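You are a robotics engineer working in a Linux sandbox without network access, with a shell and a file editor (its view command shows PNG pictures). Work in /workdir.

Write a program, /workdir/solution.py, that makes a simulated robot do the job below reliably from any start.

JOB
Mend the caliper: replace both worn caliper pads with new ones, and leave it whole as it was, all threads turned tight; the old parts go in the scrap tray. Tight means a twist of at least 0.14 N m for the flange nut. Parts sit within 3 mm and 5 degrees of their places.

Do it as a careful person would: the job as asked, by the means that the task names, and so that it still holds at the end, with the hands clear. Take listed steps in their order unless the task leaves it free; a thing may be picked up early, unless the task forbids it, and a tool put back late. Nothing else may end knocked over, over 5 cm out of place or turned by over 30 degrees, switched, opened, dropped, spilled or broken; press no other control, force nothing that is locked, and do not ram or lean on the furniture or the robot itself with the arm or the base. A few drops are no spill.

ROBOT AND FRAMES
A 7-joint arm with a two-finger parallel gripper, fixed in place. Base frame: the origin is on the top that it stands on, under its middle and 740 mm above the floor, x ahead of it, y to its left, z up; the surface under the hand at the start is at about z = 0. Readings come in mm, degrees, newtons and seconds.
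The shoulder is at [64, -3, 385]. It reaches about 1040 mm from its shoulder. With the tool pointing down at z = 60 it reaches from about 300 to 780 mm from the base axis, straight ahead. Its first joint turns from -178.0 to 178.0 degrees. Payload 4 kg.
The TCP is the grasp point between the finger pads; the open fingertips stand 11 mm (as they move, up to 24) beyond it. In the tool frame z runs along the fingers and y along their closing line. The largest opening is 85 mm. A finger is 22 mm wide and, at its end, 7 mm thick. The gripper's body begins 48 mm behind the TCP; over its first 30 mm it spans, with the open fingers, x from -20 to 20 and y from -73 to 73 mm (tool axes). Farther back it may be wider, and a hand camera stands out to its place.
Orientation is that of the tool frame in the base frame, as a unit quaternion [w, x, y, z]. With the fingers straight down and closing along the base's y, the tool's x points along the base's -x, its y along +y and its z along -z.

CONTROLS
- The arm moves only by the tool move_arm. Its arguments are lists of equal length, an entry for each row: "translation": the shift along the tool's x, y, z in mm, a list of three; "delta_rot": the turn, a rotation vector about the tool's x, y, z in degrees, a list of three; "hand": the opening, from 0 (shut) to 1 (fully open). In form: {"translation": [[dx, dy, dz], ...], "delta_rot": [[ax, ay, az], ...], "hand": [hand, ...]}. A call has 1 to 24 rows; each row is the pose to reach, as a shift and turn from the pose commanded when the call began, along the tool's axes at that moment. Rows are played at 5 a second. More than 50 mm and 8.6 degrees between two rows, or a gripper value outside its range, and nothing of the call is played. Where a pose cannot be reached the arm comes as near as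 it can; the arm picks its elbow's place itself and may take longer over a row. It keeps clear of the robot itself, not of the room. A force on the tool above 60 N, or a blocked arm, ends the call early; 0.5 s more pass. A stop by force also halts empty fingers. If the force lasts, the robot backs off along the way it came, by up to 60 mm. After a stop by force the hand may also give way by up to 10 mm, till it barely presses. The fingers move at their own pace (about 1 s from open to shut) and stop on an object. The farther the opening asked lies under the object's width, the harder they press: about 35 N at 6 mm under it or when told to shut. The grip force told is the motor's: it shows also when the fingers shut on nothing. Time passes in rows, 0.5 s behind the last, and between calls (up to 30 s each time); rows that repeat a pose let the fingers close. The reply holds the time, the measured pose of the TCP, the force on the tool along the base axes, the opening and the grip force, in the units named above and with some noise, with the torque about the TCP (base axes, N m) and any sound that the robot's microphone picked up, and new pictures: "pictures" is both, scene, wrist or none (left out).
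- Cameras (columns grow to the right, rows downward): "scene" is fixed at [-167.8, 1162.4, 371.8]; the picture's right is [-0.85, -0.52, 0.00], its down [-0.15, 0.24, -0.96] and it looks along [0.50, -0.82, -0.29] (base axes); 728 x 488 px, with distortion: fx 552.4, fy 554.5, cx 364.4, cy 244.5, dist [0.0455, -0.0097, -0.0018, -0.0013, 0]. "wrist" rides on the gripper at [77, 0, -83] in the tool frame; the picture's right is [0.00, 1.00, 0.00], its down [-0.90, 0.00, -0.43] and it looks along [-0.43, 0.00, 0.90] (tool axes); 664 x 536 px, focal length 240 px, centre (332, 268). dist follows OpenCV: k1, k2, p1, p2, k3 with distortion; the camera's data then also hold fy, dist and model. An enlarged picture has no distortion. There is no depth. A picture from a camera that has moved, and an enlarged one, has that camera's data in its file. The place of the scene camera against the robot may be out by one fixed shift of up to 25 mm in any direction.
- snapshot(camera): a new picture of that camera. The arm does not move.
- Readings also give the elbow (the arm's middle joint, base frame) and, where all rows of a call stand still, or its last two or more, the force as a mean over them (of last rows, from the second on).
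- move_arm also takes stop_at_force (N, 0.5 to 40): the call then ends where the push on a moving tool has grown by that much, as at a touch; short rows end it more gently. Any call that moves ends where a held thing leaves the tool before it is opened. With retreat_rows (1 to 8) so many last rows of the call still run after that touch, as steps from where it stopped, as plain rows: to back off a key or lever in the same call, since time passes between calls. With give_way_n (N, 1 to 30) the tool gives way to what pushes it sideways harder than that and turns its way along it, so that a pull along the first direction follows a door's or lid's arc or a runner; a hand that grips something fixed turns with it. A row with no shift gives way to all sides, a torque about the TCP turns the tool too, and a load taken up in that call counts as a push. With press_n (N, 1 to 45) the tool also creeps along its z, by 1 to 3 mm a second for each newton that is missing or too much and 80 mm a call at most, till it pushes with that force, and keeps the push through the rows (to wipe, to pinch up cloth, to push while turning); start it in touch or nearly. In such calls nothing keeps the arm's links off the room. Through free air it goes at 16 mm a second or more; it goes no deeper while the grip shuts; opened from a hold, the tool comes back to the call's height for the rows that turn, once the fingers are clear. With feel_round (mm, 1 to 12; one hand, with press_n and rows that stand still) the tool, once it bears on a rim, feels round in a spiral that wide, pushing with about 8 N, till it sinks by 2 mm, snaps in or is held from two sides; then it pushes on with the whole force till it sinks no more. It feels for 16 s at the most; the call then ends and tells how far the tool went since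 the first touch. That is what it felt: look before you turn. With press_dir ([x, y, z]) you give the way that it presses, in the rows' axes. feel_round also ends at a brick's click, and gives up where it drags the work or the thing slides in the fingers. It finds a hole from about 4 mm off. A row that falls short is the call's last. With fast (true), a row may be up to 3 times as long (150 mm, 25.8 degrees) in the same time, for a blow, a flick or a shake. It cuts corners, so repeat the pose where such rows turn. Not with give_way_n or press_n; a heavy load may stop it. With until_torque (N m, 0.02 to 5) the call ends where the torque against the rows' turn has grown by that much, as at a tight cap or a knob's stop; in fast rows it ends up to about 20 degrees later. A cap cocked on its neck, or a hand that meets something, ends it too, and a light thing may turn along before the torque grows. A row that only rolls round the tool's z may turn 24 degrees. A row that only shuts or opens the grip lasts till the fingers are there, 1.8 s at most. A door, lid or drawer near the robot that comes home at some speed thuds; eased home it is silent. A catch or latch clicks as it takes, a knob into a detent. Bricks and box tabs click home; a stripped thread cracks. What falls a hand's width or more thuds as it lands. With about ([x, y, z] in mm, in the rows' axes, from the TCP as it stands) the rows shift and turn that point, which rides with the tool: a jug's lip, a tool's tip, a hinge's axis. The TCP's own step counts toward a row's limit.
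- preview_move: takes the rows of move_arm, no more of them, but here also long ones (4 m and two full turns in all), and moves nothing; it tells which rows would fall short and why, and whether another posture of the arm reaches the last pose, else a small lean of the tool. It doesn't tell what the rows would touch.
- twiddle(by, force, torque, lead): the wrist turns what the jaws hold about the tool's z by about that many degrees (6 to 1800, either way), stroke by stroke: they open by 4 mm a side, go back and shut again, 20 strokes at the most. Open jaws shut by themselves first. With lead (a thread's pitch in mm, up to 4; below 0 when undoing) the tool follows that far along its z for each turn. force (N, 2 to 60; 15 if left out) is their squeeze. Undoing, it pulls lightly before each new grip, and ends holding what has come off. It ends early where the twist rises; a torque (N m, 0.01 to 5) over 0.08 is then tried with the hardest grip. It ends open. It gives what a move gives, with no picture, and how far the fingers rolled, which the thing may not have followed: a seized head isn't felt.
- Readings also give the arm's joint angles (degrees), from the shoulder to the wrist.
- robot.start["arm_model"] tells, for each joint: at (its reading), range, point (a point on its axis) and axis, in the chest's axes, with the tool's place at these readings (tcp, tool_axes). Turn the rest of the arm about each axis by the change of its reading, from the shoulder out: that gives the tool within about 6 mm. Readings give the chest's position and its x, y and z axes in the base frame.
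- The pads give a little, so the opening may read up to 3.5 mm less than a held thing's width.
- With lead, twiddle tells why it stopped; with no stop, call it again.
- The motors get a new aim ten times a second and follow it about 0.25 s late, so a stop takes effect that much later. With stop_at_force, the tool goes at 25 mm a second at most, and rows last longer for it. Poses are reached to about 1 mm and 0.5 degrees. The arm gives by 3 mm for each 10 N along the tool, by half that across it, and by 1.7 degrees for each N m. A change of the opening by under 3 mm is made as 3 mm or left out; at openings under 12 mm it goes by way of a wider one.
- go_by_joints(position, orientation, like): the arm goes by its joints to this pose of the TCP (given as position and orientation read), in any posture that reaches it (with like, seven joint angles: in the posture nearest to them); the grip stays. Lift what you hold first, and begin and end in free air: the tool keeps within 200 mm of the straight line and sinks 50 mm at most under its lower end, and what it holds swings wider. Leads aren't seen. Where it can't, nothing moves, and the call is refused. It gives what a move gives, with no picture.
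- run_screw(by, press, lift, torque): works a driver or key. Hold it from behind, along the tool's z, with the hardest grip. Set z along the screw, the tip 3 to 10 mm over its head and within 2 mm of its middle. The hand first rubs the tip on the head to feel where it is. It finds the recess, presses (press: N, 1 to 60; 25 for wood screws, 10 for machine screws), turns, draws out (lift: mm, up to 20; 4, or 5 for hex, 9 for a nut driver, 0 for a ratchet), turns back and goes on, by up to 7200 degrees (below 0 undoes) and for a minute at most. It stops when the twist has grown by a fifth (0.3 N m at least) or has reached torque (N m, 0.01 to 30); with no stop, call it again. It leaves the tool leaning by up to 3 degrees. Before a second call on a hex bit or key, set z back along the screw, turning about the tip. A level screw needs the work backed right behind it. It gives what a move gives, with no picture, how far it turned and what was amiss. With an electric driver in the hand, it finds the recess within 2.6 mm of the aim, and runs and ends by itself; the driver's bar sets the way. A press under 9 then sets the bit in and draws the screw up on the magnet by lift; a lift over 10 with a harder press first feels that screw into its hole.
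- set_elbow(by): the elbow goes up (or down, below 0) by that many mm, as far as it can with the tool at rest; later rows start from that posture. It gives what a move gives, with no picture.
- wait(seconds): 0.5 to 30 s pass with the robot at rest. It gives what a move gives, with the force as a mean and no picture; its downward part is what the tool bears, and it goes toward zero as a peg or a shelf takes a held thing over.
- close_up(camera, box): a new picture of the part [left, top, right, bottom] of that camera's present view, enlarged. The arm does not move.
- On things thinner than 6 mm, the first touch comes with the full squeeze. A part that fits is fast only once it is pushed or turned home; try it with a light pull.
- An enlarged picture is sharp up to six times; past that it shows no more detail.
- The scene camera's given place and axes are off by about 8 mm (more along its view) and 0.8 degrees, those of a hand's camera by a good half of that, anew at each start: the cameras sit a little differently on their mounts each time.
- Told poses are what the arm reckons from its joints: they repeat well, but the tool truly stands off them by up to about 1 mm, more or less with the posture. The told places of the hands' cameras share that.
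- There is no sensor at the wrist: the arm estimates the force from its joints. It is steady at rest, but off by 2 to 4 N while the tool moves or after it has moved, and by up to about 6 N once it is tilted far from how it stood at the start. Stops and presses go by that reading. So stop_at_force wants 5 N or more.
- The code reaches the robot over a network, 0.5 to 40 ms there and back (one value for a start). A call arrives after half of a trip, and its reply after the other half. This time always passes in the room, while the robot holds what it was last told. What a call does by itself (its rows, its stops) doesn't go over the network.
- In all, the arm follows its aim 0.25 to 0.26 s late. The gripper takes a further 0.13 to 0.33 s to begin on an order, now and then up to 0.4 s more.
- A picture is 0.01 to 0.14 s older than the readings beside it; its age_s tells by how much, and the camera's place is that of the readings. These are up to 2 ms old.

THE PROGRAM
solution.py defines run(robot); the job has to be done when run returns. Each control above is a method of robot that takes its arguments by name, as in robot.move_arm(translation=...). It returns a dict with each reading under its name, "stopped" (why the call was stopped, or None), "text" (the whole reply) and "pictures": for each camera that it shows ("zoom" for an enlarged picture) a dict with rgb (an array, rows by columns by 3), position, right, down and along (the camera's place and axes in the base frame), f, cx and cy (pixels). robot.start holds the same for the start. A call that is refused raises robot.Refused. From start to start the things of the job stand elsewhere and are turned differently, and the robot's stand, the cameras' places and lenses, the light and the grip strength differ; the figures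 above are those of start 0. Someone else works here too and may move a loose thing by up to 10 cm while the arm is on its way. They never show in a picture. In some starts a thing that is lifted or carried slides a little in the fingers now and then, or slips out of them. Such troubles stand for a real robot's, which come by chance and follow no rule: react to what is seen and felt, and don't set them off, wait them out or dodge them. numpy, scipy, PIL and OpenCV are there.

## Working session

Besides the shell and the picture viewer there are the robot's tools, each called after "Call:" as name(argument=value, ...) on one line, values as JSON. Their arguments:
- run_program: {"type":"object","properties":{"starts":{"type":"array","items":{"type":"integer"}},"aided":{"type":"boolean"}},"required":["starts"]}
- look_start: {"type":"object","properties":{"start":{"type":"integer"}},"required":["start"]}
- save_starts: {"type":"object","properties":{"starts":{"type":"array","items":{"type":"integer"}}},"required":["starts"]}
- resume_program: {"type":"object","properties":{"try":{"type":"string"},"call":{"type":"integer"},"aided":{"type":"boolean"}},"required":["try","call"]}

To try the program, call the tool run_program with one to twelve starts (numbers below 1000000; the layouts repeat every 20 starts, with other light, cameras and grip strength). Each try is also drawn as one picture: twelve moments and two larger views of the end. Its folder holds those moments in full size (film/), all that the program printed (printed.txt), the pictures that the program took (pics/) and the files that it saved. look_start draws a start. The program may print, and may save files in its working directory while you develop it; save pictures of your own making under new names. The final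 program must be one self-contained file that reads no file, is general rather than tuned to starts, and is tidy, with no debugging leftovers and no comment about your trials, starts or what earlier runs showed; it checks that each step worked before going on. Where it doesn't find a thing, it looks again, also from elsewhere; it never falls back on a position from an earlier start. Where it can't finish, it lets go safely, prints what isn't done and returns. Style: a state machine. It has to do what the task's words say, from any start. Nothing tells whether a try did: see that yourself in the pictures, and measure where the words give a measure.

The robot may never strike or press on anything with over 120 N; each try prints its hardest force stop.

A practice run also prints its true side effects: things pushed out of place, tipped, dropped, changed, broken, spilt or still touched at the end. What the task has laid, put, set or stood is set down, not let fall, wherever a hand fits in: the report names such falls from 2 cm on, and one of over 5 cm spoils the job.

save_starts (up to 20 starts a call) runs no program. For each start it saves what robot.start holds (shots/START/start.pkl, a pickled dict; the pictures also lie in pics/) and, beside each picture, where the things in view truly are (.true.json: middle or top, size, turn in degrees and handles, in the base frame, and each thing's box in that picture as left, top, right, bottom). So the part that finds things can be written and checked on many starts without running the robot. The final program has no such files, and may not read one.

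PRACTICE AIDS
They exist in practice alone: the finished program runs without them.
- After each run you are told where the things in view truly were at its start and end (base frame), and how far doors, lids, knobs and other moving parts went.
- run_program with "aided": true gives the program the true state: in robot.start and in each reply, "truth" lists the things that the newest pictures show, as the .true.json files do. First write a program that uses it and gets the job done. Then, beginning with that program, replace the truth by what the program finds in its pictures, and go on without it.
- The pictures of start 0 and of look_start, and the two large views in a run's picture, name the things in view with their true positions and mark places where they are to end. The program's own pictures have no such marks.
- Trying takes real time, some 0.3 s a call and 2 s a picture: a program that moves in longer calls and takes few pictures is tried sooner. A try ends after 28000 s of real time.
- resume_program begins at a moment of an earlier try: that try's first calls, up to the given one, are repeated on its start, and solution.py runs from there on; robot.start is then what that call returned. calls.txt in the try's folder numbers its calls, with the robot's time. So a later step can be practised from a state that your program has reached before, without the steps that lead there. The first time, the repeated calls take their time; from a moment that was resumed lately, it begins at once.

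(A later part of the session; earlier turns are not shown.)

```bash
cd /workdir; ls; cat build.sh; wc -l src/*; cat src/a_vision.py
```

```text
__pycache__
build.sh
dev
lg.sh
pics
runs
shots
sm.sh
solution.py
src
start0
#!/bin/bash
# build.sh [final]
cd /workdir; cat src/a_vision.py src/b_robot.py src/c_job.py > dev/prog.py
if [ "$1" = final ]; then cp dev/prog.py solution.py; else cat dev/prog.py dev/wrap.py $1 > solution.py; fi
python3 -m py_compile solution.py && awk 'length>120{print "long line " NR}' dev/prog.py; wc -l dev/prog.py
  508 src/a_vision.py
  173 src/b_robot.py
  622 src/c_job.py
 1303 total
"""Mends the brake caliper: nuts off, retainer off, worn pads to the scrap tray, new pads in, all back and tight.

Things are found by their colours and outlines in the hand camera's pictures, and measured by fitting their shapes
to the edges there. Lengths are in mm and angles in degrees. A pose is a 4 x 4 matrix in the base frame. The hand's
frame is the tool's turned over: its fingers point along -z and close along y, and the camera rides on its -x side.
"""
from enum import Enum, auto
from functools import lru_cache
from itertools import islice
from typing import NamedTuple

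import cv2
import numpy as np
from numpy.linalg import inv, norm
from scipy.ndimage import maximum_filter
from scipy.signal import correlate
from scipy.spatial import ConvexHull
from scipy.spatial.transform import Rotation


class Trouble(Exception):
    """A step did not work out."""


class NoWay(Trouble):
    """No grip suits both where a part is and where it is to go."""


# ---------------------------------------------------------------------------------------------------------- poses

def pose(position=(0, 0, 0), yaw=0.0, pitch=0.0, roll=0.0):
    """Turned about z, then about its own y, then about its own x."""
    matrix = np.eye(4)
    matrix[:3, :3] = Rotation.from_euler('ZYX', [yaw, pitch, roll], degrees=True).as_matrix()
    matrix[:3, 3] = position
    return matrix


def nudge(twist):
    """The pose of a shift and a small turn, given as a rotation vector."""
    matrix = pose(twist[:3])
    matrix[:3, :3] = Rotation.from_rotvec(twist[3:], degrees=True).as_matrix()
    return matrix


def apply(matrix, points):
    return np.asarray(points, float) @ matrix[:3, :3].T + matrix[:3, 3]


def raised(place, height):
    return pose((0, 0, height)) @ place


def yaw_of(place):
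    return np.degrees(np.arctan2(place[1, 0], place[0, 0]))


def lean(place, other=np.eye(4)):
    """The angle between the z axes of two poses."""
    return np.degrees(np.arccos(np.clip(place[:3, 2] @ other[:3, 2], -1, 1)))


def apart(place, other):
    return norm(place[:3, 3] - other[:3, 3])


def wrap(angle, period=360):
    return (angle + period / 2) % period - period / 2


# --------------------------------------------------------------------------------------------------------- shapes

def prism(outline, low, high, axis=2):
    """The corners of an outline that is drawn out along an axis."""
    return np.vstack([np.insert(np.array(outline, float), axis, end, axis=1) for end in (low, high)])


def oblong(left, right, near, far, chamfer=0.0):
    return [(x + i * chamfer * k, y + j * chamfer * (1 - k))
            for x, i in ((left, 1), (right, -1)) for y, j in ((near, 1), (far, -1)) for k in (0, 1)]


def polygon(radius, sides=24, centre=(0, 0)):
    angles = np.arange(sides) * 2 * np.pi / sides
    return np.column_stack([np.cos(angles), np.sin(angles)]) * radius + centre


class Solid:
    """A convex piece with points along its edges and on its faces. One without a colour is only in the way."""

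    def __init__(self, corners, colour=None, spacing=2.0):
        self.corners, self.colour = np.array(corners, float), colour
        hull = ConvexHull(self.corners)
        self.planes = np.unique(hull.equations.round(6), axis=0)
        normals, scatter = hull.equations[:, :3], np.random.default_rng(0)
        edges, faces = [], []
        for i, triangle in enumerate(self.corners[hull.simplices]):
            for k, j in enumerate(hull.neighbors[i]):
                if j > i and normals[i] @ normals[j] < 0.9999:
                    a, b = np.delete(triangle, k, axis=0)
                    count = int(np.ceil(norm(b - a) / spacing))
                    edges += [[a + (b - a) * (n + 0.5) / count, (b - a) / norm(b - a), normals[i], normals[j]]
                              for n in range(count)]
            area = norm(np.cross(triangle[1] - triangle[0], triangle[2] - triangle[0])) / 2
            shares = scatter.dirichlet([1, 1, 1], int(area / (1.5 * spacing) ** 2 + scatter.random()))
            faces += [[point, normals[i]] for point in shares @ triangle]
        self.edges, self.faces = np.reshape(edges, (-1, 4, 3)), np.reshape(faces, (-1, 2, 3))

    def distance(self, points):
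        """Roughly how far outside the points are."""
        return (points @ self.planes[:, :3].T + self.planes[:, 3]).max(axis=1)

    def hides(self, points, eye, margin):
        """Which of the points lie behind this piece, as seen from the eye."""
        height = points @ self.planes[:, :3].T + self.planes[:, 3] - margin
        rate = (eye - points) @ self.planes[:, :3].T
        crossing = -height / np.where(np.abs(rate) < 1e-9, 1e-9, rate)
        enter = np.where(rate <= -1e-9, crossing, 0).max(axis=1).clip(0)
        leave = np.where(rate > -1e-9, crossing, 1).min(axis=1).clip(None, 1)
        return enter < leave


class Shape:
    """The pieces of a thing. A bore through the first piece is given by its rim: (x, y, z, radius)."""

    def __init__(self, *solids, bores=()):
        self.solids = solids
        self.corners = np.vstack([solid.corners for solid in solids])
        self.skin = np.vstack([points[:, 0] for solid in solids for points in (solid.edges, solid.faces)])
        self.middle = (self.corners.min(axis=0) + self.corners.max(axis=0)) / 2
        self.edges, self.edge_colours = self._outer('edges', bores)
        self.faces, self.face_colours = self._outer('faces', bores)
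        for x, y, z, radius in bores:
            rim = [[(x + radius * c, y + radius * s, z), (-s, c, 0), (0, 0, 1), (-c, -s, 0)] for c, s in polygon(1)]
            self.edges = np.vstack([self.edges, rim])
            self.edge_colours = np.append(self.edge_colours, [solids[0].colour] * len(rim))

    def _outer(self, kind, bores):
        """The edge or face points that no other piece covers, with their colours."""
        kept, colours = [], []
        for solid in self.solids:
            samples = getattr(solid, kind)
            keep = np.full(len(samples), solid.colour is not None)
            for other in self.solids:
                if other is not solid:
                    keep &= other.distance(samples[:, 0]) > 0.05
            for x, y, _, radius in bores:
                keep &= norm(samples[:, 0, :2] - (x, y), axis=1) > radius + 0.5
            kept.append(samples[keep])
            colours += [solid.colour] * keep.sum()
        return np.vstack(kept), np.array(colours)

    def distance(self, points):
        return np.min([solid.distance(points) for solid in self.solids], axis=0)


# The caliper's frame lies on the board under its middle: y along the studs, x toward the bleed nipple.
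BOARD_TOP, TRAY_FLOOR = 12.0, 4.0
STUD_Y, THREAD_TRAVEL, THREAD_PITCH = 70.0, 9.0, 1.5
SLOT_X, SLOT_Z, RETAINER_Z, NUT_Z = 20.4, 28.0, 79.0, 87.0
NUT_FLATS, RETAINER_WIDTH, TAB_WIDTH, PAD_THICKNESS, PAD_HEIGHT = 17.0, 22.0, 28.0, 5.0, 44.0


def caliper_shape():
    solids = [Solid(prism(oblong(-59.8, 59.8, -99.8, 99.8), 0, 9.3), 'blue', 3),
              Solid(prism(oblong(-5.8, 5.8, -46.7, 46.7), 30, 69.4), 'grey'),
              Solid(prism(polygon(5, 6, (32, -42)), 70, 93))]
    for s in (-1, 1):
        wall = [(23.2, 9), (23.2, 69.6), (24.8, 74), (38.1, 74), (44, 65.8), (44, 9)]
        end = [(57.5, 9), (57.5, 73.9), (80, 73.9), (86, 65.8), (86, 9)]
        stud = (0, s * STUD_Y)
        solids += [Solid(prism(np.multiply(wall, (s, 1)), -56.6, 56.6, axis=1), 'grey', 3),
                   Solid(prism(np.multiply(end, (s, 1)), -35.6, 35.6, axis=0), 'grey', 3),
                   Solid(prism(oblong(-16.7, 16.7, s * 49.4, s * 55.8), 30, 73.5), 'grey'),
                   Solid(prism(polygon(10.1, 24, stud), 70, RETAINER_Z), 'grey'),
                   Solid([*prism(polygon(4.9, 16, stud), 75, 101), *prism(polygon(4.1, 16, stud), 76, 101.8)], 'grey')]
        solids += [Solid(prism(polygon(23, 12, (y, 44)), s * 40, s * 58, axis=0), spacing=6) for y in (-26, 26)]
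    return Shape(*solids)


def pad_shape(colour, lining):
    """The frame lies in the middle of the backing's lower edge, with the lining toward +x."""
    return Shape(Solid(prism(oblong(-55, 55, 0, 44, 3.9), -2.5, 2.5, axis=0), colour),
                 Solid(prism(oblong(-14, 14, 35, 66, 3), -2.5, 2.5, axis=0), colour),
                 Solid(prism(oblong(-48, 48, 1, 43, 3), 0, 2.5 + lining, axis=0), 'grey'))


def tray_shape():
    """The frame lies under the tray's middle."""
    walls = [oblong(s * 82, s * 85, -82, 82) for s in (-1, 1)] + [oblong(-77, 77, s * 87, s * 90) for s in (-1, 1)]
    return Shape(Solid(prism(oblong(-84, 84, -89, 89, 6), 0, TRAY_FLOOR), 'red', 5),
                 *[Solid(prism(wall, 1, 30), 'red', 5) for wall in walls])


CALIPER, TRAY = caliper_shape(), tray_shape()
NEW_PAD, WORN_PAD = pad_shape('green', 11), pad_shape('rust', 3)
STAND = Shape(*[Solid(prism(oblong(x, x + 5, -40, 40), 0, 14), spacing=10) for x in (-8.5, 14.5)])
RETAINER = Shape(Solid(prism(oblong(-11.1, 11.1, -83, 83, 5.1), 1, 8), 'yellow'),
                 Solid(prism(oblong(-13, 13, -42, 42), -6, -1), spacing=6),
                 bores=[(0, s * STUD_Y, 8, 5.2) for s in (-1, 1)])
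NUT = Shape(Solid(prism(polygon(9.8, 6), 0.5, 10.8), 'steel', 1.2), Solid(prism(polygon(10.8), 0, 1.7), 'steel', 1.5),
            bores=[(0, 0, 10.8, 5.2)])
FINGER = Shape(*[Solid(prism(oblong(-11, 11, 0, 37, 2.5), low, high, axis=1), 'grey', 1)
                 for low, high in ((0, 1.45), (1.6, 6.7))])


def tip_depth(gap):
    """How far the fingertips stand beyond the TCP; they swing on links."""
    return np.sqrt(57.15 ** 2 - (gap / 2 - 5.8) ** 2) - 32.85


@lru_cache(maxsize=None)
def hand_shape(gap):
    """The room that the fingers, their links, the body and the camera take up."""
    side, tip = gap / 2, -tip_depth(gap)
    solids = [Solid(prism(oblong(-38, 38, -42, 42, 14), 74, 220), spacing=8),
              Solid(prism(oblong(-20, 20, -30, 30), 48, 80), spacing=8)]
    for s in (-1, 1):
        finger = [(side + 3, tip + 8), (side + 13, tip + 8), (side + 26, tip + 36), (side + 3, tip + 40)]
        links = [(side + 2, tip + 34), (side + 20, tip + 30), (52 + side / 2, 50), (52 + side / 2, 78), (4, 62)]
        solids += [Solid(prism(oblong(-11, 11, s * (side - 1), s * (side + 7)), tip, tip + 37), spacing=3),
                   Solid(prism(np.multiply(finger, (s, 1)), -9, 9, axis=0), spacing=4),
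                   Solid(prism(np.multiply(links, (s, 1)), -20, 20, axis=0), spacing=6)]
    return Shape(*solids)


CAMERA_HOUSING = Shape(Solid(prism(oblong(-105, -35, -25, 25), 70, 125), spacing=8))
BOARD = Shape(Solid(prism(oblong(-110, 170, -360, 360), -100, 0), spacing=100),
              Solid(prism(oblong(-900, 900, -900, 900), -100, -BOARD_TOP), spacing=300))
LEAFLET = Shape(Solid(prism([(192, -12), (325, 260), (400, -12)], -210, 210, axis=1), spacing=50))


# ------------------------------------------------------------------------------------------------------- pictures

# Each colour is a stretch in the plane of log(red / green) and log(blue / green): its two ends and its breadth.
COLOURS = {
    'grey': ((-0.03, 0.04), (0.01, -0.03), 0.06),
    'steel': ((-0.05, 0.06), (0.02, -0.06), 0.06),
    'blue': ((-0.06, 0.08), (-0.25, 0.30), 0.06),
    'wood': ((0.06, -0.12), (0.12, -0.23), 0.06),
    'rust': ((0.19, -0.18), (0.24, -0.29), 0.07),
    'red': ((0.33, -0.02), (0.80, -0.03), 0.10),
    'green': ((-0.21, -0.21), (-0.56, -0.23), 0.14),
    'yellow': ((0.00, -0.46), (0.18, -1.20), 0.14),
}
SHINY = ('rust', 'yellow')


def likeness(rgb, colour):
    """How well white-balanced pixels match a colour, from 0 to 1."""
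    first, last, breadth = (np.array(entry) for entry in COLOURS[colour])
    tint = np.log((rgb[..., ::2] + 8) / (rgb[..., 1:2] + 8)) - first
    share = (tint @ (last - first) / norm(last - first) ** 2).clip(0, 1)
    return 1 / (1 + (norm(tint - share[..., None] * (last - first), axis=-1) / breadth) ** 4)


def likenesses(rgb, colours):
    """The same with a colour for each row of pixels. Shiny things also pass where glare has bleached them."""
    match = np.zeros(rgb.shape[:-1])
    for colour in set(colours):
        pixels = rgb[colours == colour]
        glare = np.clip((pixels.max(axis=-1) - 230) / 25, 0, 0.8) * (colour in SHINY)
        match[colours == colour] = np.maximum(likeness(pixels, colour), glare)
    return match


def camera_pose(picture):
    camera = pose(picture['position'])
    axes = np.column_stack([picture[axis] for axis in ('right', 'down', 'along')])
    camera[:3, :3] = Rotation.from_matrix(axes).as_matrix()
    return camera


class View:
    """A picture with its camera. Things in it are given as pairs of a shape and a pose."""

    def __init__(self, picture, camera, white, hand=None, gap=None):
        self.image = cv2.GaussianBlur(np.float32(picture['rgb'] * max(white) / white).clip(0, 255), (0, 0), 0.7)
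        self.focal, self.centre = picture['f'], np.array([picture['cx'], picture['cy']]) - 0.5
        self.camera, self.hand, self.gap = camera, hand, gap

    def project(self, points):
        local = apply(inv(self.camera), points)
        return local[..., :2] / local[..., 2:].clip(1) * self.focal + self.centre

    def sample(self, pixels):
        grid = np.float32(pixels).reshape(len(pixels), -1, 2)
        found = cv2.remap(self.image, grid, None, cv2.INTER_LINEAR, borderMode=cv2.BORDER_REPLICATE)
        return found.reshape(pixels.shape[:-1] + (3,))

    def shows(self, points, others=(), own=None):
        """Which points are in the picture, and not behind the hand, other things or the thing they belong to."""
        pixels = self.project(points)
        shown = ((pixels > 3) & (pixels < np.array(self.image.shape[1::-1]) - 4)).all(axis=1)
        screens = [(*thing, 0.3) for thing in others] + ([(*own, -0.05)] if own else [])
        if self.hand is not None and not (own and own[0] is FINGER):
            screens.append((hand_shape(round(self.gap)), self.hand, -0.4))
        for shape, place, margin in screens:
            local, eye = apply(inv(place), points), apply(inv(place), self.camera[:3, 3])
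            for solid in shape.solids:
                shown[shown] = ~solid.hides(local[shown], eye, margin)
        return shown

    def faces(self, shape, place, others=()):
        """The points of a thing's faces that can be seen, with the colours that they should have."""
        points, normals = apply(place, shape.faces[:, 0]), shape.faces[:, 1] @ place[:3, :3].T
        sight = self.camera[:3, 3] - points
        keep = (normals * sight).sum(axis=1) > 0.15 * norm(sight, axis=1)
        keep[keep] = self.shows(points[keep], others, (shape, place))
        return points[keep], shape.face_colours[keep]


def likeliest_caliper(view):
    """The pose, of all within the arm's reach, at which the colours in a view are most like the whole caliper's."""
    probes = {'blue': [(x, y, 9) for x in (-52, 52) for y in range(-90, 91, 20)],
              'grey': [(x, y, 72) for x in (-32, 32) for y in range(-75, 76, 15)],
              'yellow': [(0, y, NUT_Z) for y in range(-50, 51, 10)],
              'wood': [(x, y, 0) for x, y in polygon(1) * (105, 135)]}
    spots = np.mgrid[-700:701:8, -700:701:8, BOARD_TOP:BOARD_TOP + 1].reshape(3, -1).T
    spots = spots[(np.abs(norm(spots, axis=1) - 500) < 200) & view.shows(spots)]
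    yaws = range(-90, 90, 10)
    scores = np.ones((len(yaws), len(spots)))
    for colour, points in probes.items():
        chart = cv2.blur(np.float32(likeness(view.image, colour)), (3, 3))
        for row, yaw in zip(scores, yaws):
            pixels = np.float32(view.project(spots[:, None] + apply(pose(yaw=yaw), points)))
            row *= cv2.remap(chart, pixels, None, cv2.INTER_NEAREST).mean(axis=1) + (0.5 if colour in SHINY else 0.1)
    turn, spot = np.unravel_index(scores.argmax(), scores.shape)
    return pose(spots[spot], yaws[turn])


def likely_places(view, shape, postures, frame):
    """Where a shape in one of some postures has its upper edges on a view's edges, round a frame: the best first."""
    pitch, colour = max(np.ptp(shape.corners, axis=0).max() / 55, 1.5), shape.solids[0].colour
    grid = np.mgrid[-200:200:pitch, -420:420:pitch, :1][..., 0].transpose(1, 2, 0)
    shown = view.shows(apply(frame, grid.reshape(-1, 3))).reshape(grid.shape[:2])

    @lru_cache(maxsize=None)
    def edges_at(height):
        """The edges near the shape's colour, as seen on a level: complex numbers at twice their angle."""
        rgb = view.sample(view.project(apply(raised(frame, height), grid)))
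        slopes = np.tensordot((1, 1j), np.gradient(np.log(rgb + 20), axis=(0, 1)), axes=1)
        near = cv2.dilate(likenesses(rgb, np.full(len(rgb), colour)), np.ones((5, 5)))
        edges = np.square(slopes).sum(axis=2) / (np.square(np.abs(slopes)).sum(axis=2) + 0.01)
        return np.complex64(edges * shown * (0.2 + 0.8 * near))

    best, owner = np.zeros(shown.shape), np.zeros(shown.shape, int)
    for index, posture in enumerate(postures):
        points = apply(posture, shape.edges[:, 0])
        tangent, first, second = (shape.edges[:, 1:] @ posture[:3, :3].T).transpose(1, 0, 2)
        upper, levels, score = (first[:, 2] > 0.9) != (second[:, 2] > 0.9), 4 * np.round(points[:, 2] / 4), 0
        for height in np.unique(levels[upper]):
            here, stencil = upper & (levels == height), np.zeros((91, 91), np.complex64)
            cells = np.round(points[here, :2] / pitch).astype(int) + 45
            np.add.at(stencil, tuple(cells.T), -np.square(tangent[here, :2] @ (1, 1j)))
            score = score + correlate(edges_at(height), stencil, 'same', 'fft').real / upper.sum()
        owner[score > best], best = index, np.maximum(best, score)
    peaks = sorted(zip(*np.nonzero((best == maximum_filter(best, 7)) & (best > 0.15))), key=lambda cell: -best[cell])
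    return [frame @ pose(grid[cell]) @ postures[owner[cell]] for cell in peaks]


# -------------------------------------------------------------------------------------------------------- fitting

class Trace:
    """The edges of a picture that lie within reach of the visible edges of a shape."""

    def __init__(self, view, shape, place, reach, others=()):
        points = apply(place, shape.edges[:, 0])
        tangent, first, second = (shape.edges[:, 1:] @ place[:3, :3].T).transpose(1, 0, 2)
        sight = view.camera[:3, 3] - points
        sight /= norm(sight, axis=1, keepdims=True)
        facing = np.stack([(first * sight).sum(axis=1), (second * sight).sum(axis=1)])
        outline = facing.min(axis=0) < 0.02
        keep = (facing.max(axis=0) > 0.06) & (outline | ((first * second).sum(axis=1) < 0.85))
        keep &= np.abs((tangent * sight).sum(axis=1)) < 0.95
        keep[keep] = view.shows(points[keep], others, (shape, place))
        across = np.cross(tangent[keep], sight[keep])
        outward = np.copysign(1, (across * (first + second)[keep]).sum(axis=1, keepdims=True))
        self.points, self.outline = points[keep], outline[keep]
        self.across = across * outward / norm(across, axis=1, keepdims=True)
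        self.offsets = self.strengths = self.pixel = np.zeros((0, 1))
        if keep.any():
            self._search(view, shape.edge_colours[keep], reach)

    def _search(self, view, colours, reach):
        """Finds the steps in colour across each edge point, and weighs them by the colours on their two sides."""
        pixels = view.project(self.points)
        stride = (view.project(self.points + 0.1 * self.across) - pixels) / 0.1
        self.pixel = 1 / norm(stride, axis=1, keepdims=True)
        rung, ladder = np.maximum(reach / 10, 0.7 * self.pixel), np.arange(-14, 15)
        rgb = view.sample(pixels[:, None] + (rung * ladder)[..., None] * stride[:, None])
        contrast = norm(rgb[:, 2:] - rgb[:, :-2], axis=2) / (norm(rgb[:, 2:] + rgb[:, :-2], axis=2) / 2 + 60)
        before, here, after = contrast[:, 1:-3], contrast[:, 2:-2], contrast[:, 3:-1]
        peak = (here > before) & (here >= after)
        self.offsets = rung * (ladder[3:-3] + peak * (after - before) / np.maximum(2 * here - before - after, 1e-6) / 2)
        match = likenesses(rgb, colours)
        inside, outside = match[:, :-6], match[:, 6:]
        gate = np.where(self.outline[:, None], inside * (1 - 0.6 * outside), 0.4 * inside * outside)
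        self.strengths = peak * gate * here ** 2 / (here ** 2 + 0.06 ** 2)

    def rates(self, frame):
        """How far each point moves across its edge for a twist that is given in this frame."""
        points, across = apply(inv(frame), self.points), self.across @ frame[:3, :3]
        return np.hstack([across, np.radians(np.cross(points, across))])

    def pull(self, moved, width):
        """Where the picture's edges draw each point once it has moved so far, and how strongly."""
        width = np.maximum(width, 0.7 * self.pixel)
        near = self.strengths * np.exp(-0.5 * ((self.offsets - moved[:, None]) / width) ** 2)
        total = near.sum(axis=1)
        return (near * self.offsets).sum(axis=1) / (total + 1e-9), total / (total + 0.15)


def settle(terms, slack, so_far, reach):
    """The twist that brings traces, each with its rates, onto the edges; slack is how far it is likely to go."""
    stiffness, twist = 1 / np.square(slack), np.zeros(len(slack))
    for width in np.geomspace(reach / 2, reach / 5, 6):
        matrix, vector = np.diag(stiffness), -stiffness * so_far
        for trace, rates in terms:
            offsets, weights = trace.pull(rates @ twist, width)
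            matrix += rates.T @ (rates * weights[:, None])
            vector += rates.T @ (weights * offsets)
        twist = np.linalg.solve(matrix, vector)
    return twist


# How far a thing is likely to be from a guess: along x, y and z, and about them.
LEVEL = (20, 20, 0.05, 0.02, 0.02, 20)
LOOSE = (10, 10, 8, 15, 15, 10)
SEATED = (2.5, 2.5, 2.5, 0.5, 0.5, 1)
CLAMPED = (2, 2, 0.15, 0.02, 0.02, 0.5)
THREADED = (0.2, 0.2, 5, 0.02, 0.02, 20)
GRIPPED = (4, 0.3, 4, 0.4, 8, 0.4)
PINCHED = (1.2, 0.3, 4, 0.4, 3, 0.4)


def upright(shape, place):
    """A level frame in the middle of a thing, with y along it."""
    return pose(apply(place, shape.middle), yaw_of(place @ pose(yaw=90)) - 90)


def fit(shape, place, views, slack, reach, others=(), pivot=None):
    """Moves a shape from a guess onto the edges in the views, about its middle or about a pivot."""
    pivot, so_far = upright(shape, place) if pivot is None else pivot, np.zeros(6)
    for stage in [r for r in (16, 8, 4, 4, 2, 2, 1, 1) if r <= reach]:
        traces = [Trace(view, shape, place, stage, others) for view in views]
        twist = settle([(trace, trace.rates(pivot)) for trace in traces], slack, so_far, stage)
        place, pivot = pivot @ nudge(twist) @ inv(pivot) @ place, pivot @ pose(twist[:3])
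        so_far += twist
    return place


def agreement(shape, place, views, others=()):
    """How well the views show a thing at a pose, from 0 to 1: by its edges and by its colours."""
    edges, colours = [], []
    for view in views:
        trace = Trace(view, shape, place, 1, others)
        edges += list(trace.pull(np.zeros(len(trace.points)), 0.5)[1])
        points, wanted = view.faces(shape, place, others)
        if len(points):
            colours += list(likenesses(view.sample(view.project(points)), wanted))
    return np.sum(edges) / max(len(edges), 40) * np.sum(colours) / max(len(colours), 10)


def best_fit(shape, guesses, views, slack, reach, others=(), pivot=None):
    """Fits from each guess, then hops on from the best while that gives a better one: its agreement and its pose."""
    strides = np.diag([2 * reach] * 3 + list(slack[3:]))[np.array(slack) >= 3]
    score, best = 0.0, guesses[0]
    for _ in range(6):
        places = [fit(shape, guess, views, slack, reach, others, pivot) for guess in guesses]
        scores = [agreement(shape, place, views, others) for place in places]
        if max(scores, default=0) <= 1.05 * score:
            break
        score, best = max(scores), places[np.argmax(scores)]
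        frame = upright(shape, best) if pivot is None else pivot
        guesses = [frame @ nudge(way * stride) @ inv(frame) @ best for stride in strides for way in (-1, 1)]
    return score, best


def calibrate(views, finger_views, caliper):
    """Corrects the views' cameras till the caliper stands still in them and the fingers are where they must be.

    The unknowns are a twist of the camera on its mount, one of the caliper, and the arm's own error at each view.
    Returns the correction, as a pose in the frame of the camera as told, and the caliper's pose.
    """
    mount, so_far = np.eye(4), np.zeros(12 + 3 * len(views))
    for stage, reach in enumerate((16, 8, 8, 4, 4, 2, 2, 4, 2, 2, 1, 1, 1)):
        with_fingers = stage > 6
        things, terms = [(CALIPER, caliper), (RETAINER, raised(caliper, RETAINER_Z))], []
        for view, own in zip(views, np.eye(len(views))):
            for thing, other in (things, things[::-1]):
                trace = Trace(view, *thing, reach, [other])
                rates = [-trace.rates(view.camera), trace.rates(caliper), np.kron(own, -trace.across)]
                terms.append((trace, np.hstack(rates)))
        for view in finger_views * with_fingers:
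            for turn in (0, 180):
                finger = view.hand @ pose(yaw=turn) @ pose((0, view.gap / 2, -tip_depth(view.gap)))
                trace = Trace(view, FINGER, finger, reach)
                terms.append((trace, np.pad(-trace.rates(view.camera), ((0, 0), (0, len(so_far) - 6)))))
        slack = [6, 6, 6, 0.3, 0.3, 0.3, 20, 20, 1 if with_fingers else 0.02, 0.002, 0.002, 20] + [0.4] * 3 * len(views)
        twist = settle(terms, slack, so_far, reach)
        so_far += twist
        mount, caliper = mount @ nudge(twist[:6]), caliper @ nudge(twist[6:12])
        for view in views + finger_views:
            view.camera = view.camera @ nudge(twist[:6])
        for view, error in zip(views, twist[12:].reshape(-1, 3)):
            view.camera = pose(error) @ view.camera
    return mount, caliper
```

```bash
cd /workdir; cat src/b_robot.py; cat dev/wrap.py
```

```text
# ------------------------------------------------------------------------------------------------------ the robot

FLIP = np.diag([-1.0, 1.0, -1.0, 1.0])
FULL_OPENING, ROWS_PER_CALL, STROKE = 85.0, 24, 239.0
TRAVEL_LEVEL = 140.0


def bearing(place):
    return np.degrees(np.arctan2(place[1, 3], place[0, 3] - 60))


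def wrist_angle(hand):
    """About where the arm's last joint stands when the hand has this pose."""
    return wrap(yaw_of(hand) + 180 - bearing(hand))


def strain(hand):
    """How awkward a pose is for the arm: by the turn of its wrist, and by a hand that leans away from it."""
    return abs(wrist_angle(hand)) + 400 * max(hand[:2, 2] @ hand[:2, 3] / norm(hand[:2, 3]), 0)


def lookout(point, height, wrist, aside=50.0):
    """A pose of the hand for looking down at a point, with the TCP so far aside that the camera is over it."""
    place = pose((*point[:2], height))
    return place @ pose(yaw=wrist - 180 + bearing(place)) @ pose((aside, 0, 0))


class Arm:
    """Moves the hand. Every move is reckoned from where the hand is measured to be."""

    def __init__(self, robot):
        self.robot, self.reading, self.opening = robot, robot.start, FULL_OPENING
        model = robot.start['arm_model']
        shoulder, elbow, wrist = np.array(model['point'])[[1, 3, 5]]
        self.shoulder, self.hand_length = shoulder + robot.start['chest position'], norm(wrist - model['tcp'])
        self.length = norm(elbow - shoulder) + norm(wrist - elbow)

    @property
    def hand(self):
        tool = pose(self.reading['position'])
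        tool[:3, :3] = Rotation.from_quat(np.roll(self.reading['orientation'], -1)).as_matrix()
        return tool @ FLIP

    @property
    def gap(self):
        return self.reading['finger_gap']

    def holds(self, width):
        return self.reading['gripper_force'] > 5 and abs(self.gap - width) < 4

    def _play(self, steps, openings, **options):
        """Plays rows that are given in the hand's frame, and tells whether a touch ended them."""
        steps = FLIP @ np.array(steps) @ FLIP
        try:
            self.reading = self.robot.move_arm(
                translation=steps[:, :3, 3].tolist(),
                delta_rot=Rotation.from_matrix(steps[:, :3, :3]).as_rotvec(degrees=True).tolist(),
                hand=[opening / FULL_OPENING for opening in openings], **options)
        except self.robot.Refused as refusal:
            raise Trouble(f'a move was refused: {refusal}')
        self.opening, stopped = openings[-1], self.reading['stopped']
        if stopped and 'as much as was asked' not in stopped:
            raise Trouble(stopped)
        return bool(stopped)

    def _path(self, waypoints, step):
        """Poses in short steps through the waypoints, turning the way round that the wrist can go."""
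        def unwound(place, wrist):
            yaw, pitch, roll = Rotation.from_matrix(place[:3, :3]).as_euler('ZYX', degrees=True)
            return np.array([*place[:3, 3], yaw + 360 * round((wrist - 180 + bearing(place) - yaw) / 360), pitch, roll])

        rows = [unwound(self.hand, self.reading['joint angles'][-1])]
        for waypoint in waypoints:
            start, end = rows[-1], unwound(waypoint, 0)
            count = int(max(norm((end - start)[:3]) / step, np.abs(end - start)[3:].sum() / 7.5)) + 1
            rows += list(np.linspace(start, end, count + 1)[1:])
        return [pose(row[:3], *row[3:]) for row in rows[1:] + rows[-1:]]

    def go(self, *waypoints, opening=None, step=40, **options):
        """Moves through the waypoints, and tells whether a touch ended the move."""
        path, opening = self._path(waypoints, step), self.opening if opening is None else opening
        for first in range(0, len(path), ROWS_PER_CALL):
            steps = [inv(self.hand) @ place for place in path[first:first + ROWS_PER_CALL]]
            if self._play(steps, [opening] * len(steps), **options):
                return True
        if not options and (apart(self.hand, path[-1]) > 8 or lean(self.hand, path[-1]) > 4):
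            raise Trouble('the arm fell short of a pose')
        return False

    def travel(self, target, load=(), opening=None):
        """Goes up, across and down, so that the fingers and the corners of a load pass over everything."""
        points = np.vstack([[(0, 0, -25)], *load])
        level = TRAVEL_LEVEL - min((points @ place[2, :3]).min() for place in (self.hand, target))
        if self.hand[2, 3] < level - 5:
            self.go(raised(self.hand, level - self.hand[2, 3]))
        self.go(raised(target, max(level - target[2, 3], 0)), target, opening=opening)

    def reaches(self, target):
        return 0.36 < norm(apply(target, (0, 0, self.hand_length)) - self.shoulder) / self.length < 0.98

    def lower(self, target, depth=0.0, beyond=0.0):
        """Comes straight down on a pose whose last stretch leads into something; tells how far above it that ended."""
        for height in (12, 4):
            above = raised(target, depth + height)
            if self.hand[2, 3] > above[2, 3] - 2 and self.go(above, step=10, stop_at_force=15):
                return self.hand[2, 3] - target[2, 3]
        last = np.inf
        while self.go(raised(target, -beyond), step=2.5, stop_at_force=8):
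            short = self.hand[2, 3] - target[2, 3]
            if short < 2 or short > last - 1:
                break
            last = short
        return self.hand[2, 3] - target[2, 3]

    def pull(self, height):
        """Lifts slowly, and tells whether what is held came along freely."""
        target = raised(self.hand, height)
        return any(not self.go(target, step=4, stop_at_force=12) for _ in range(2))

    def set_fingers(self, opening):
        self._play([np.eye(4)] * 2, [opening] * 2)

    def screw(self, angle, dwell):
        """Turns a held nut down its thread, and keeps up the twist for some seconds."""
        self._play([pose((0, 0, -angle / 360 * THREAD_PITCH), -angle)] * 2, [0, 0])
        if dwell:
            self.reading = self.robot.wait(seconds=dwell)

    def stroke(self, way, opening):
        """Takes a nut, turns it along its thread (1 tightens, -1 undoes), lets go and turns back."""
        angles = np.linspace(0, way * STROKE, 11)
        forth = [pose((0, 0, -angle / 360 * THREAD_PITCH), -angle) for angle in (*angles, angles[-1])]
        back = [forth[-1] @ pose(yaw=angle) for angle in (*angles, angles[-1])]
        self._play(forth + back, [0] * len(forth) + [opening] * len(back))


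class Eye:
    """Takes pictures with the hand camera."""

    def __init__(self, arm):
        self.arm, self.first = arm, arm.robot.snapshot(camera='wrist')['pictures']['wrist']
        self.told, self.mount = inv(arm.hand) @ camera_pose(self.first), np.eye(4)
        self.size = np.array(self.first['rgb'].shape[1::-1])
        width, height = self.size
        grey_palm = self.first['rgb'][height - 36:height - 6, width // 2 - 60:width // 2 + 60].mean(axis=(0, 1))
        self.white = grey_palm / grey_palm.mean()

    def view(self, picture):
        hand = camera_pose(picture) @ inv(self.told)
        hand[:3, 3] = self.arm.hand[:3, 3]
        return View(picture, hand @ self.told @ self.mount, self.white, hand, self.arm.gap)

    def whole(self):
        return self.view(self.arm.robot.snapshot(camera='wrist')['pictures']['wrist'])

    def look(self, points, margin=12):
        """An enlarged view of some points and their surroundings."""
        local = apply(inv(self.arm.hand @ self.told @ self.mount), points)
        local = np.vstack([local + (side * margin, side * margin, 0) for side in (-1, 1)])
        pixels = local[:, :2] / local[:, 2:].clip(1) * self.first['f'] + (self.first['cx'], self.first['cy'])
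        low, high = pixels.min(axis=0).clip(0, self.size), pixels.max(axis=0).clip(0, self.size)
        half = self.size * max(*(high - low) / self.size, 1 / 6) / 2
        middle = ((low + high) / 2).clip(half, self.size - half)
        box = np.round([*(middle - half), *(middle + half)]).astype(int).tolist()
        return self.view(self.arm.robot.close_up(camera='wrist', box=box)['pictures']['zoom'])

    def balance(self, view, shape, place, others):
        """Takes the white balance from the grey faces of a thing."""
        points, colours = view.faces(shape, place, others)
        rgb = view.sample(view.project(points[colours == 'grey'])) + 1
        self.white = self.white * np.median(rgb / rgb.mean(axis=1, keepdims=True), axis=0)


# ---- dev logging
import pickle, traceback, time
_LOG=open('log.txt','w'); _PICS=[]
np.set_printoptions(legacy='1.25',suppress=True,linewidth=200,precision=1)
def _six(M): return np.r_[M[:3,3],Rotation.from_matrix(M[:3,:3]).as_euler('ZYX',degrees=True)].round(1)
_J=[None]
def _log(*a): print(f"{_J[0].arm.reading['clock']:.0f}",*a,file=_LOG,flush=True)
def _rel(M): return _six(inv(_J[0].caliper)@M) if _J[0].caliper is not None else _six(M)
def _wrap(cls,name,after=None,before=None):
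    f=getattr(cls,name)
    def g(self,*a,**k):
        if before: before(self,*a,**k)
        r=f(self,*a,**k)
        if after: after(self,r,*a,**k)
        return r
    setattr(cls,name,g)
for _s in State:
    if _s not in (State.DONE,State.CHOOSE): _wrap(Job,_s.name.lower(),before=lambda self,_n=_s.name:_log('==',_n))
_bf=best_fit
_T=[[]]
_TN={id(CALIPER):'brake caliper',id(NUT):'flange nut',id(RETAINER):'pad retainer',id(NEW_PAD):'new caliper pad',id(WORN_PAD):'worn caliper pad',id(TRAY):'scrap tray'}
def _truth(shape,p):
    m=apply(p,shape.middle); t=[t for t in _T[0] if t['name']==_TN[id(shape)]]
    if not t: return ''
    t=min(t,key=lambda t:norm(t['centre']-m)); d=m-t['centre']
    return f"err {d.round(1)} tilt {t['tilt']}"+(' <<<<' if norm(d)>2.5 else '')
class _Proxy:
    def __init__(s,r): s.r=r
    def __getattr__(s,n):
        f=getattr(s.r,n)
        if n not in('close_up','snapshot'): return f
        def g(**k):
            z=f(**k); _T[0]=z.get('truth',[]); return z
        return g
_N={id(CALIPER):'caliper',id(NUT):'nut',id(RETAINER):'ret',id(NEW_PAD):'new',id(WORN_PAD):'worn',id(TRAY):'tray'}
def best_fit(shape,guesses,views,slack,reach,others=(),pivot=None):
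    s,p=_bf(shape,guesses,views,slack,reach,others,pivot)
    _log('  fit',_N[id(shape)],'pic',views[0].n,f'{s:.2f}',*(('in hand',_six(inv(views[0].hand)@p)) if pivot is not None else (_rel(p),)),_truth(shape,p))
    _PICS[views[0].n].setdefault('fits',[]).append((_N[id(shape)],p,s,[(_N[id(a)],b) for a,b in others],guesses,slack))
    return s,p
def _view(self,v,picture):
    v.n=len(_PICS); _PICS.append(dict(jpg=cv2.imencode('.png',picture['rgb'])[1].tobytes(),f=picture['f'],cx=picture['cx'],cy=picture['cy'],camera=v.camera,hand=v.hand,gap=v.gap,white=self.white,caliper=_J[0].caliper,truth=_T[0]))
_wrap(Eye,'view',_view)
_wrap(Arm,'lower',lambda self,r,*a,**k:_log('  lower short',round(r,1),'lateral',(self.hand[:2,3]-a[0][:2,3]).round(1),'hand',_rel(self.hand),'F',self.reading['wrist_force']))
_wrap(Arm,'set_fingers',lambda self,r,o:_log('  fingers',o,self.gap,self.reading['gripper_force']))
_G=[]
_wrap(Arm,'screw',lambda self,r,*o:_G.append(self.gap))
_wrap(Job,'turn_till_prised',lambda self,r,*o,**k:(_log('  gaps',*_G),_G.clear()))
_wrap(Arm,'_play',lambda self,r,*a,**k:[_log('  SOUND',l) for l in self.reading['text'].split('\n') if 'sound' in l or 'heard' in l])
_wrap(Arm,'reaches',lambda self,r,t:r or _log('  unreachable',_rel(t)))
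_wrap(Job,'caliper_in',lambda self,r,v:_log('  caliper',_rel(r)[:4]))
_wrap(Job,'calibrate',lambda self,r:_log('  mount',_six(self.eye.mount),'caliper',_six(self.caliper),'white',self.eye.white.round(2).tolist()))
_print=print
def print(*a,**k):
    _print(*a,**k)
    if 'file' not in k: _log('!!',*a)
def run(robot):
    job=Job(_Proxy(robot)); _J[0]=job
    try:
        #HOOK
        job.run()
    except Exception: _print(traceback.format_exc()[-200:]); _log(traceback.format_exc())
    _print('clock',job.arm.reading['clock'])
    pickle.dump(_PICS,open('pics.pkl','wb'))
```

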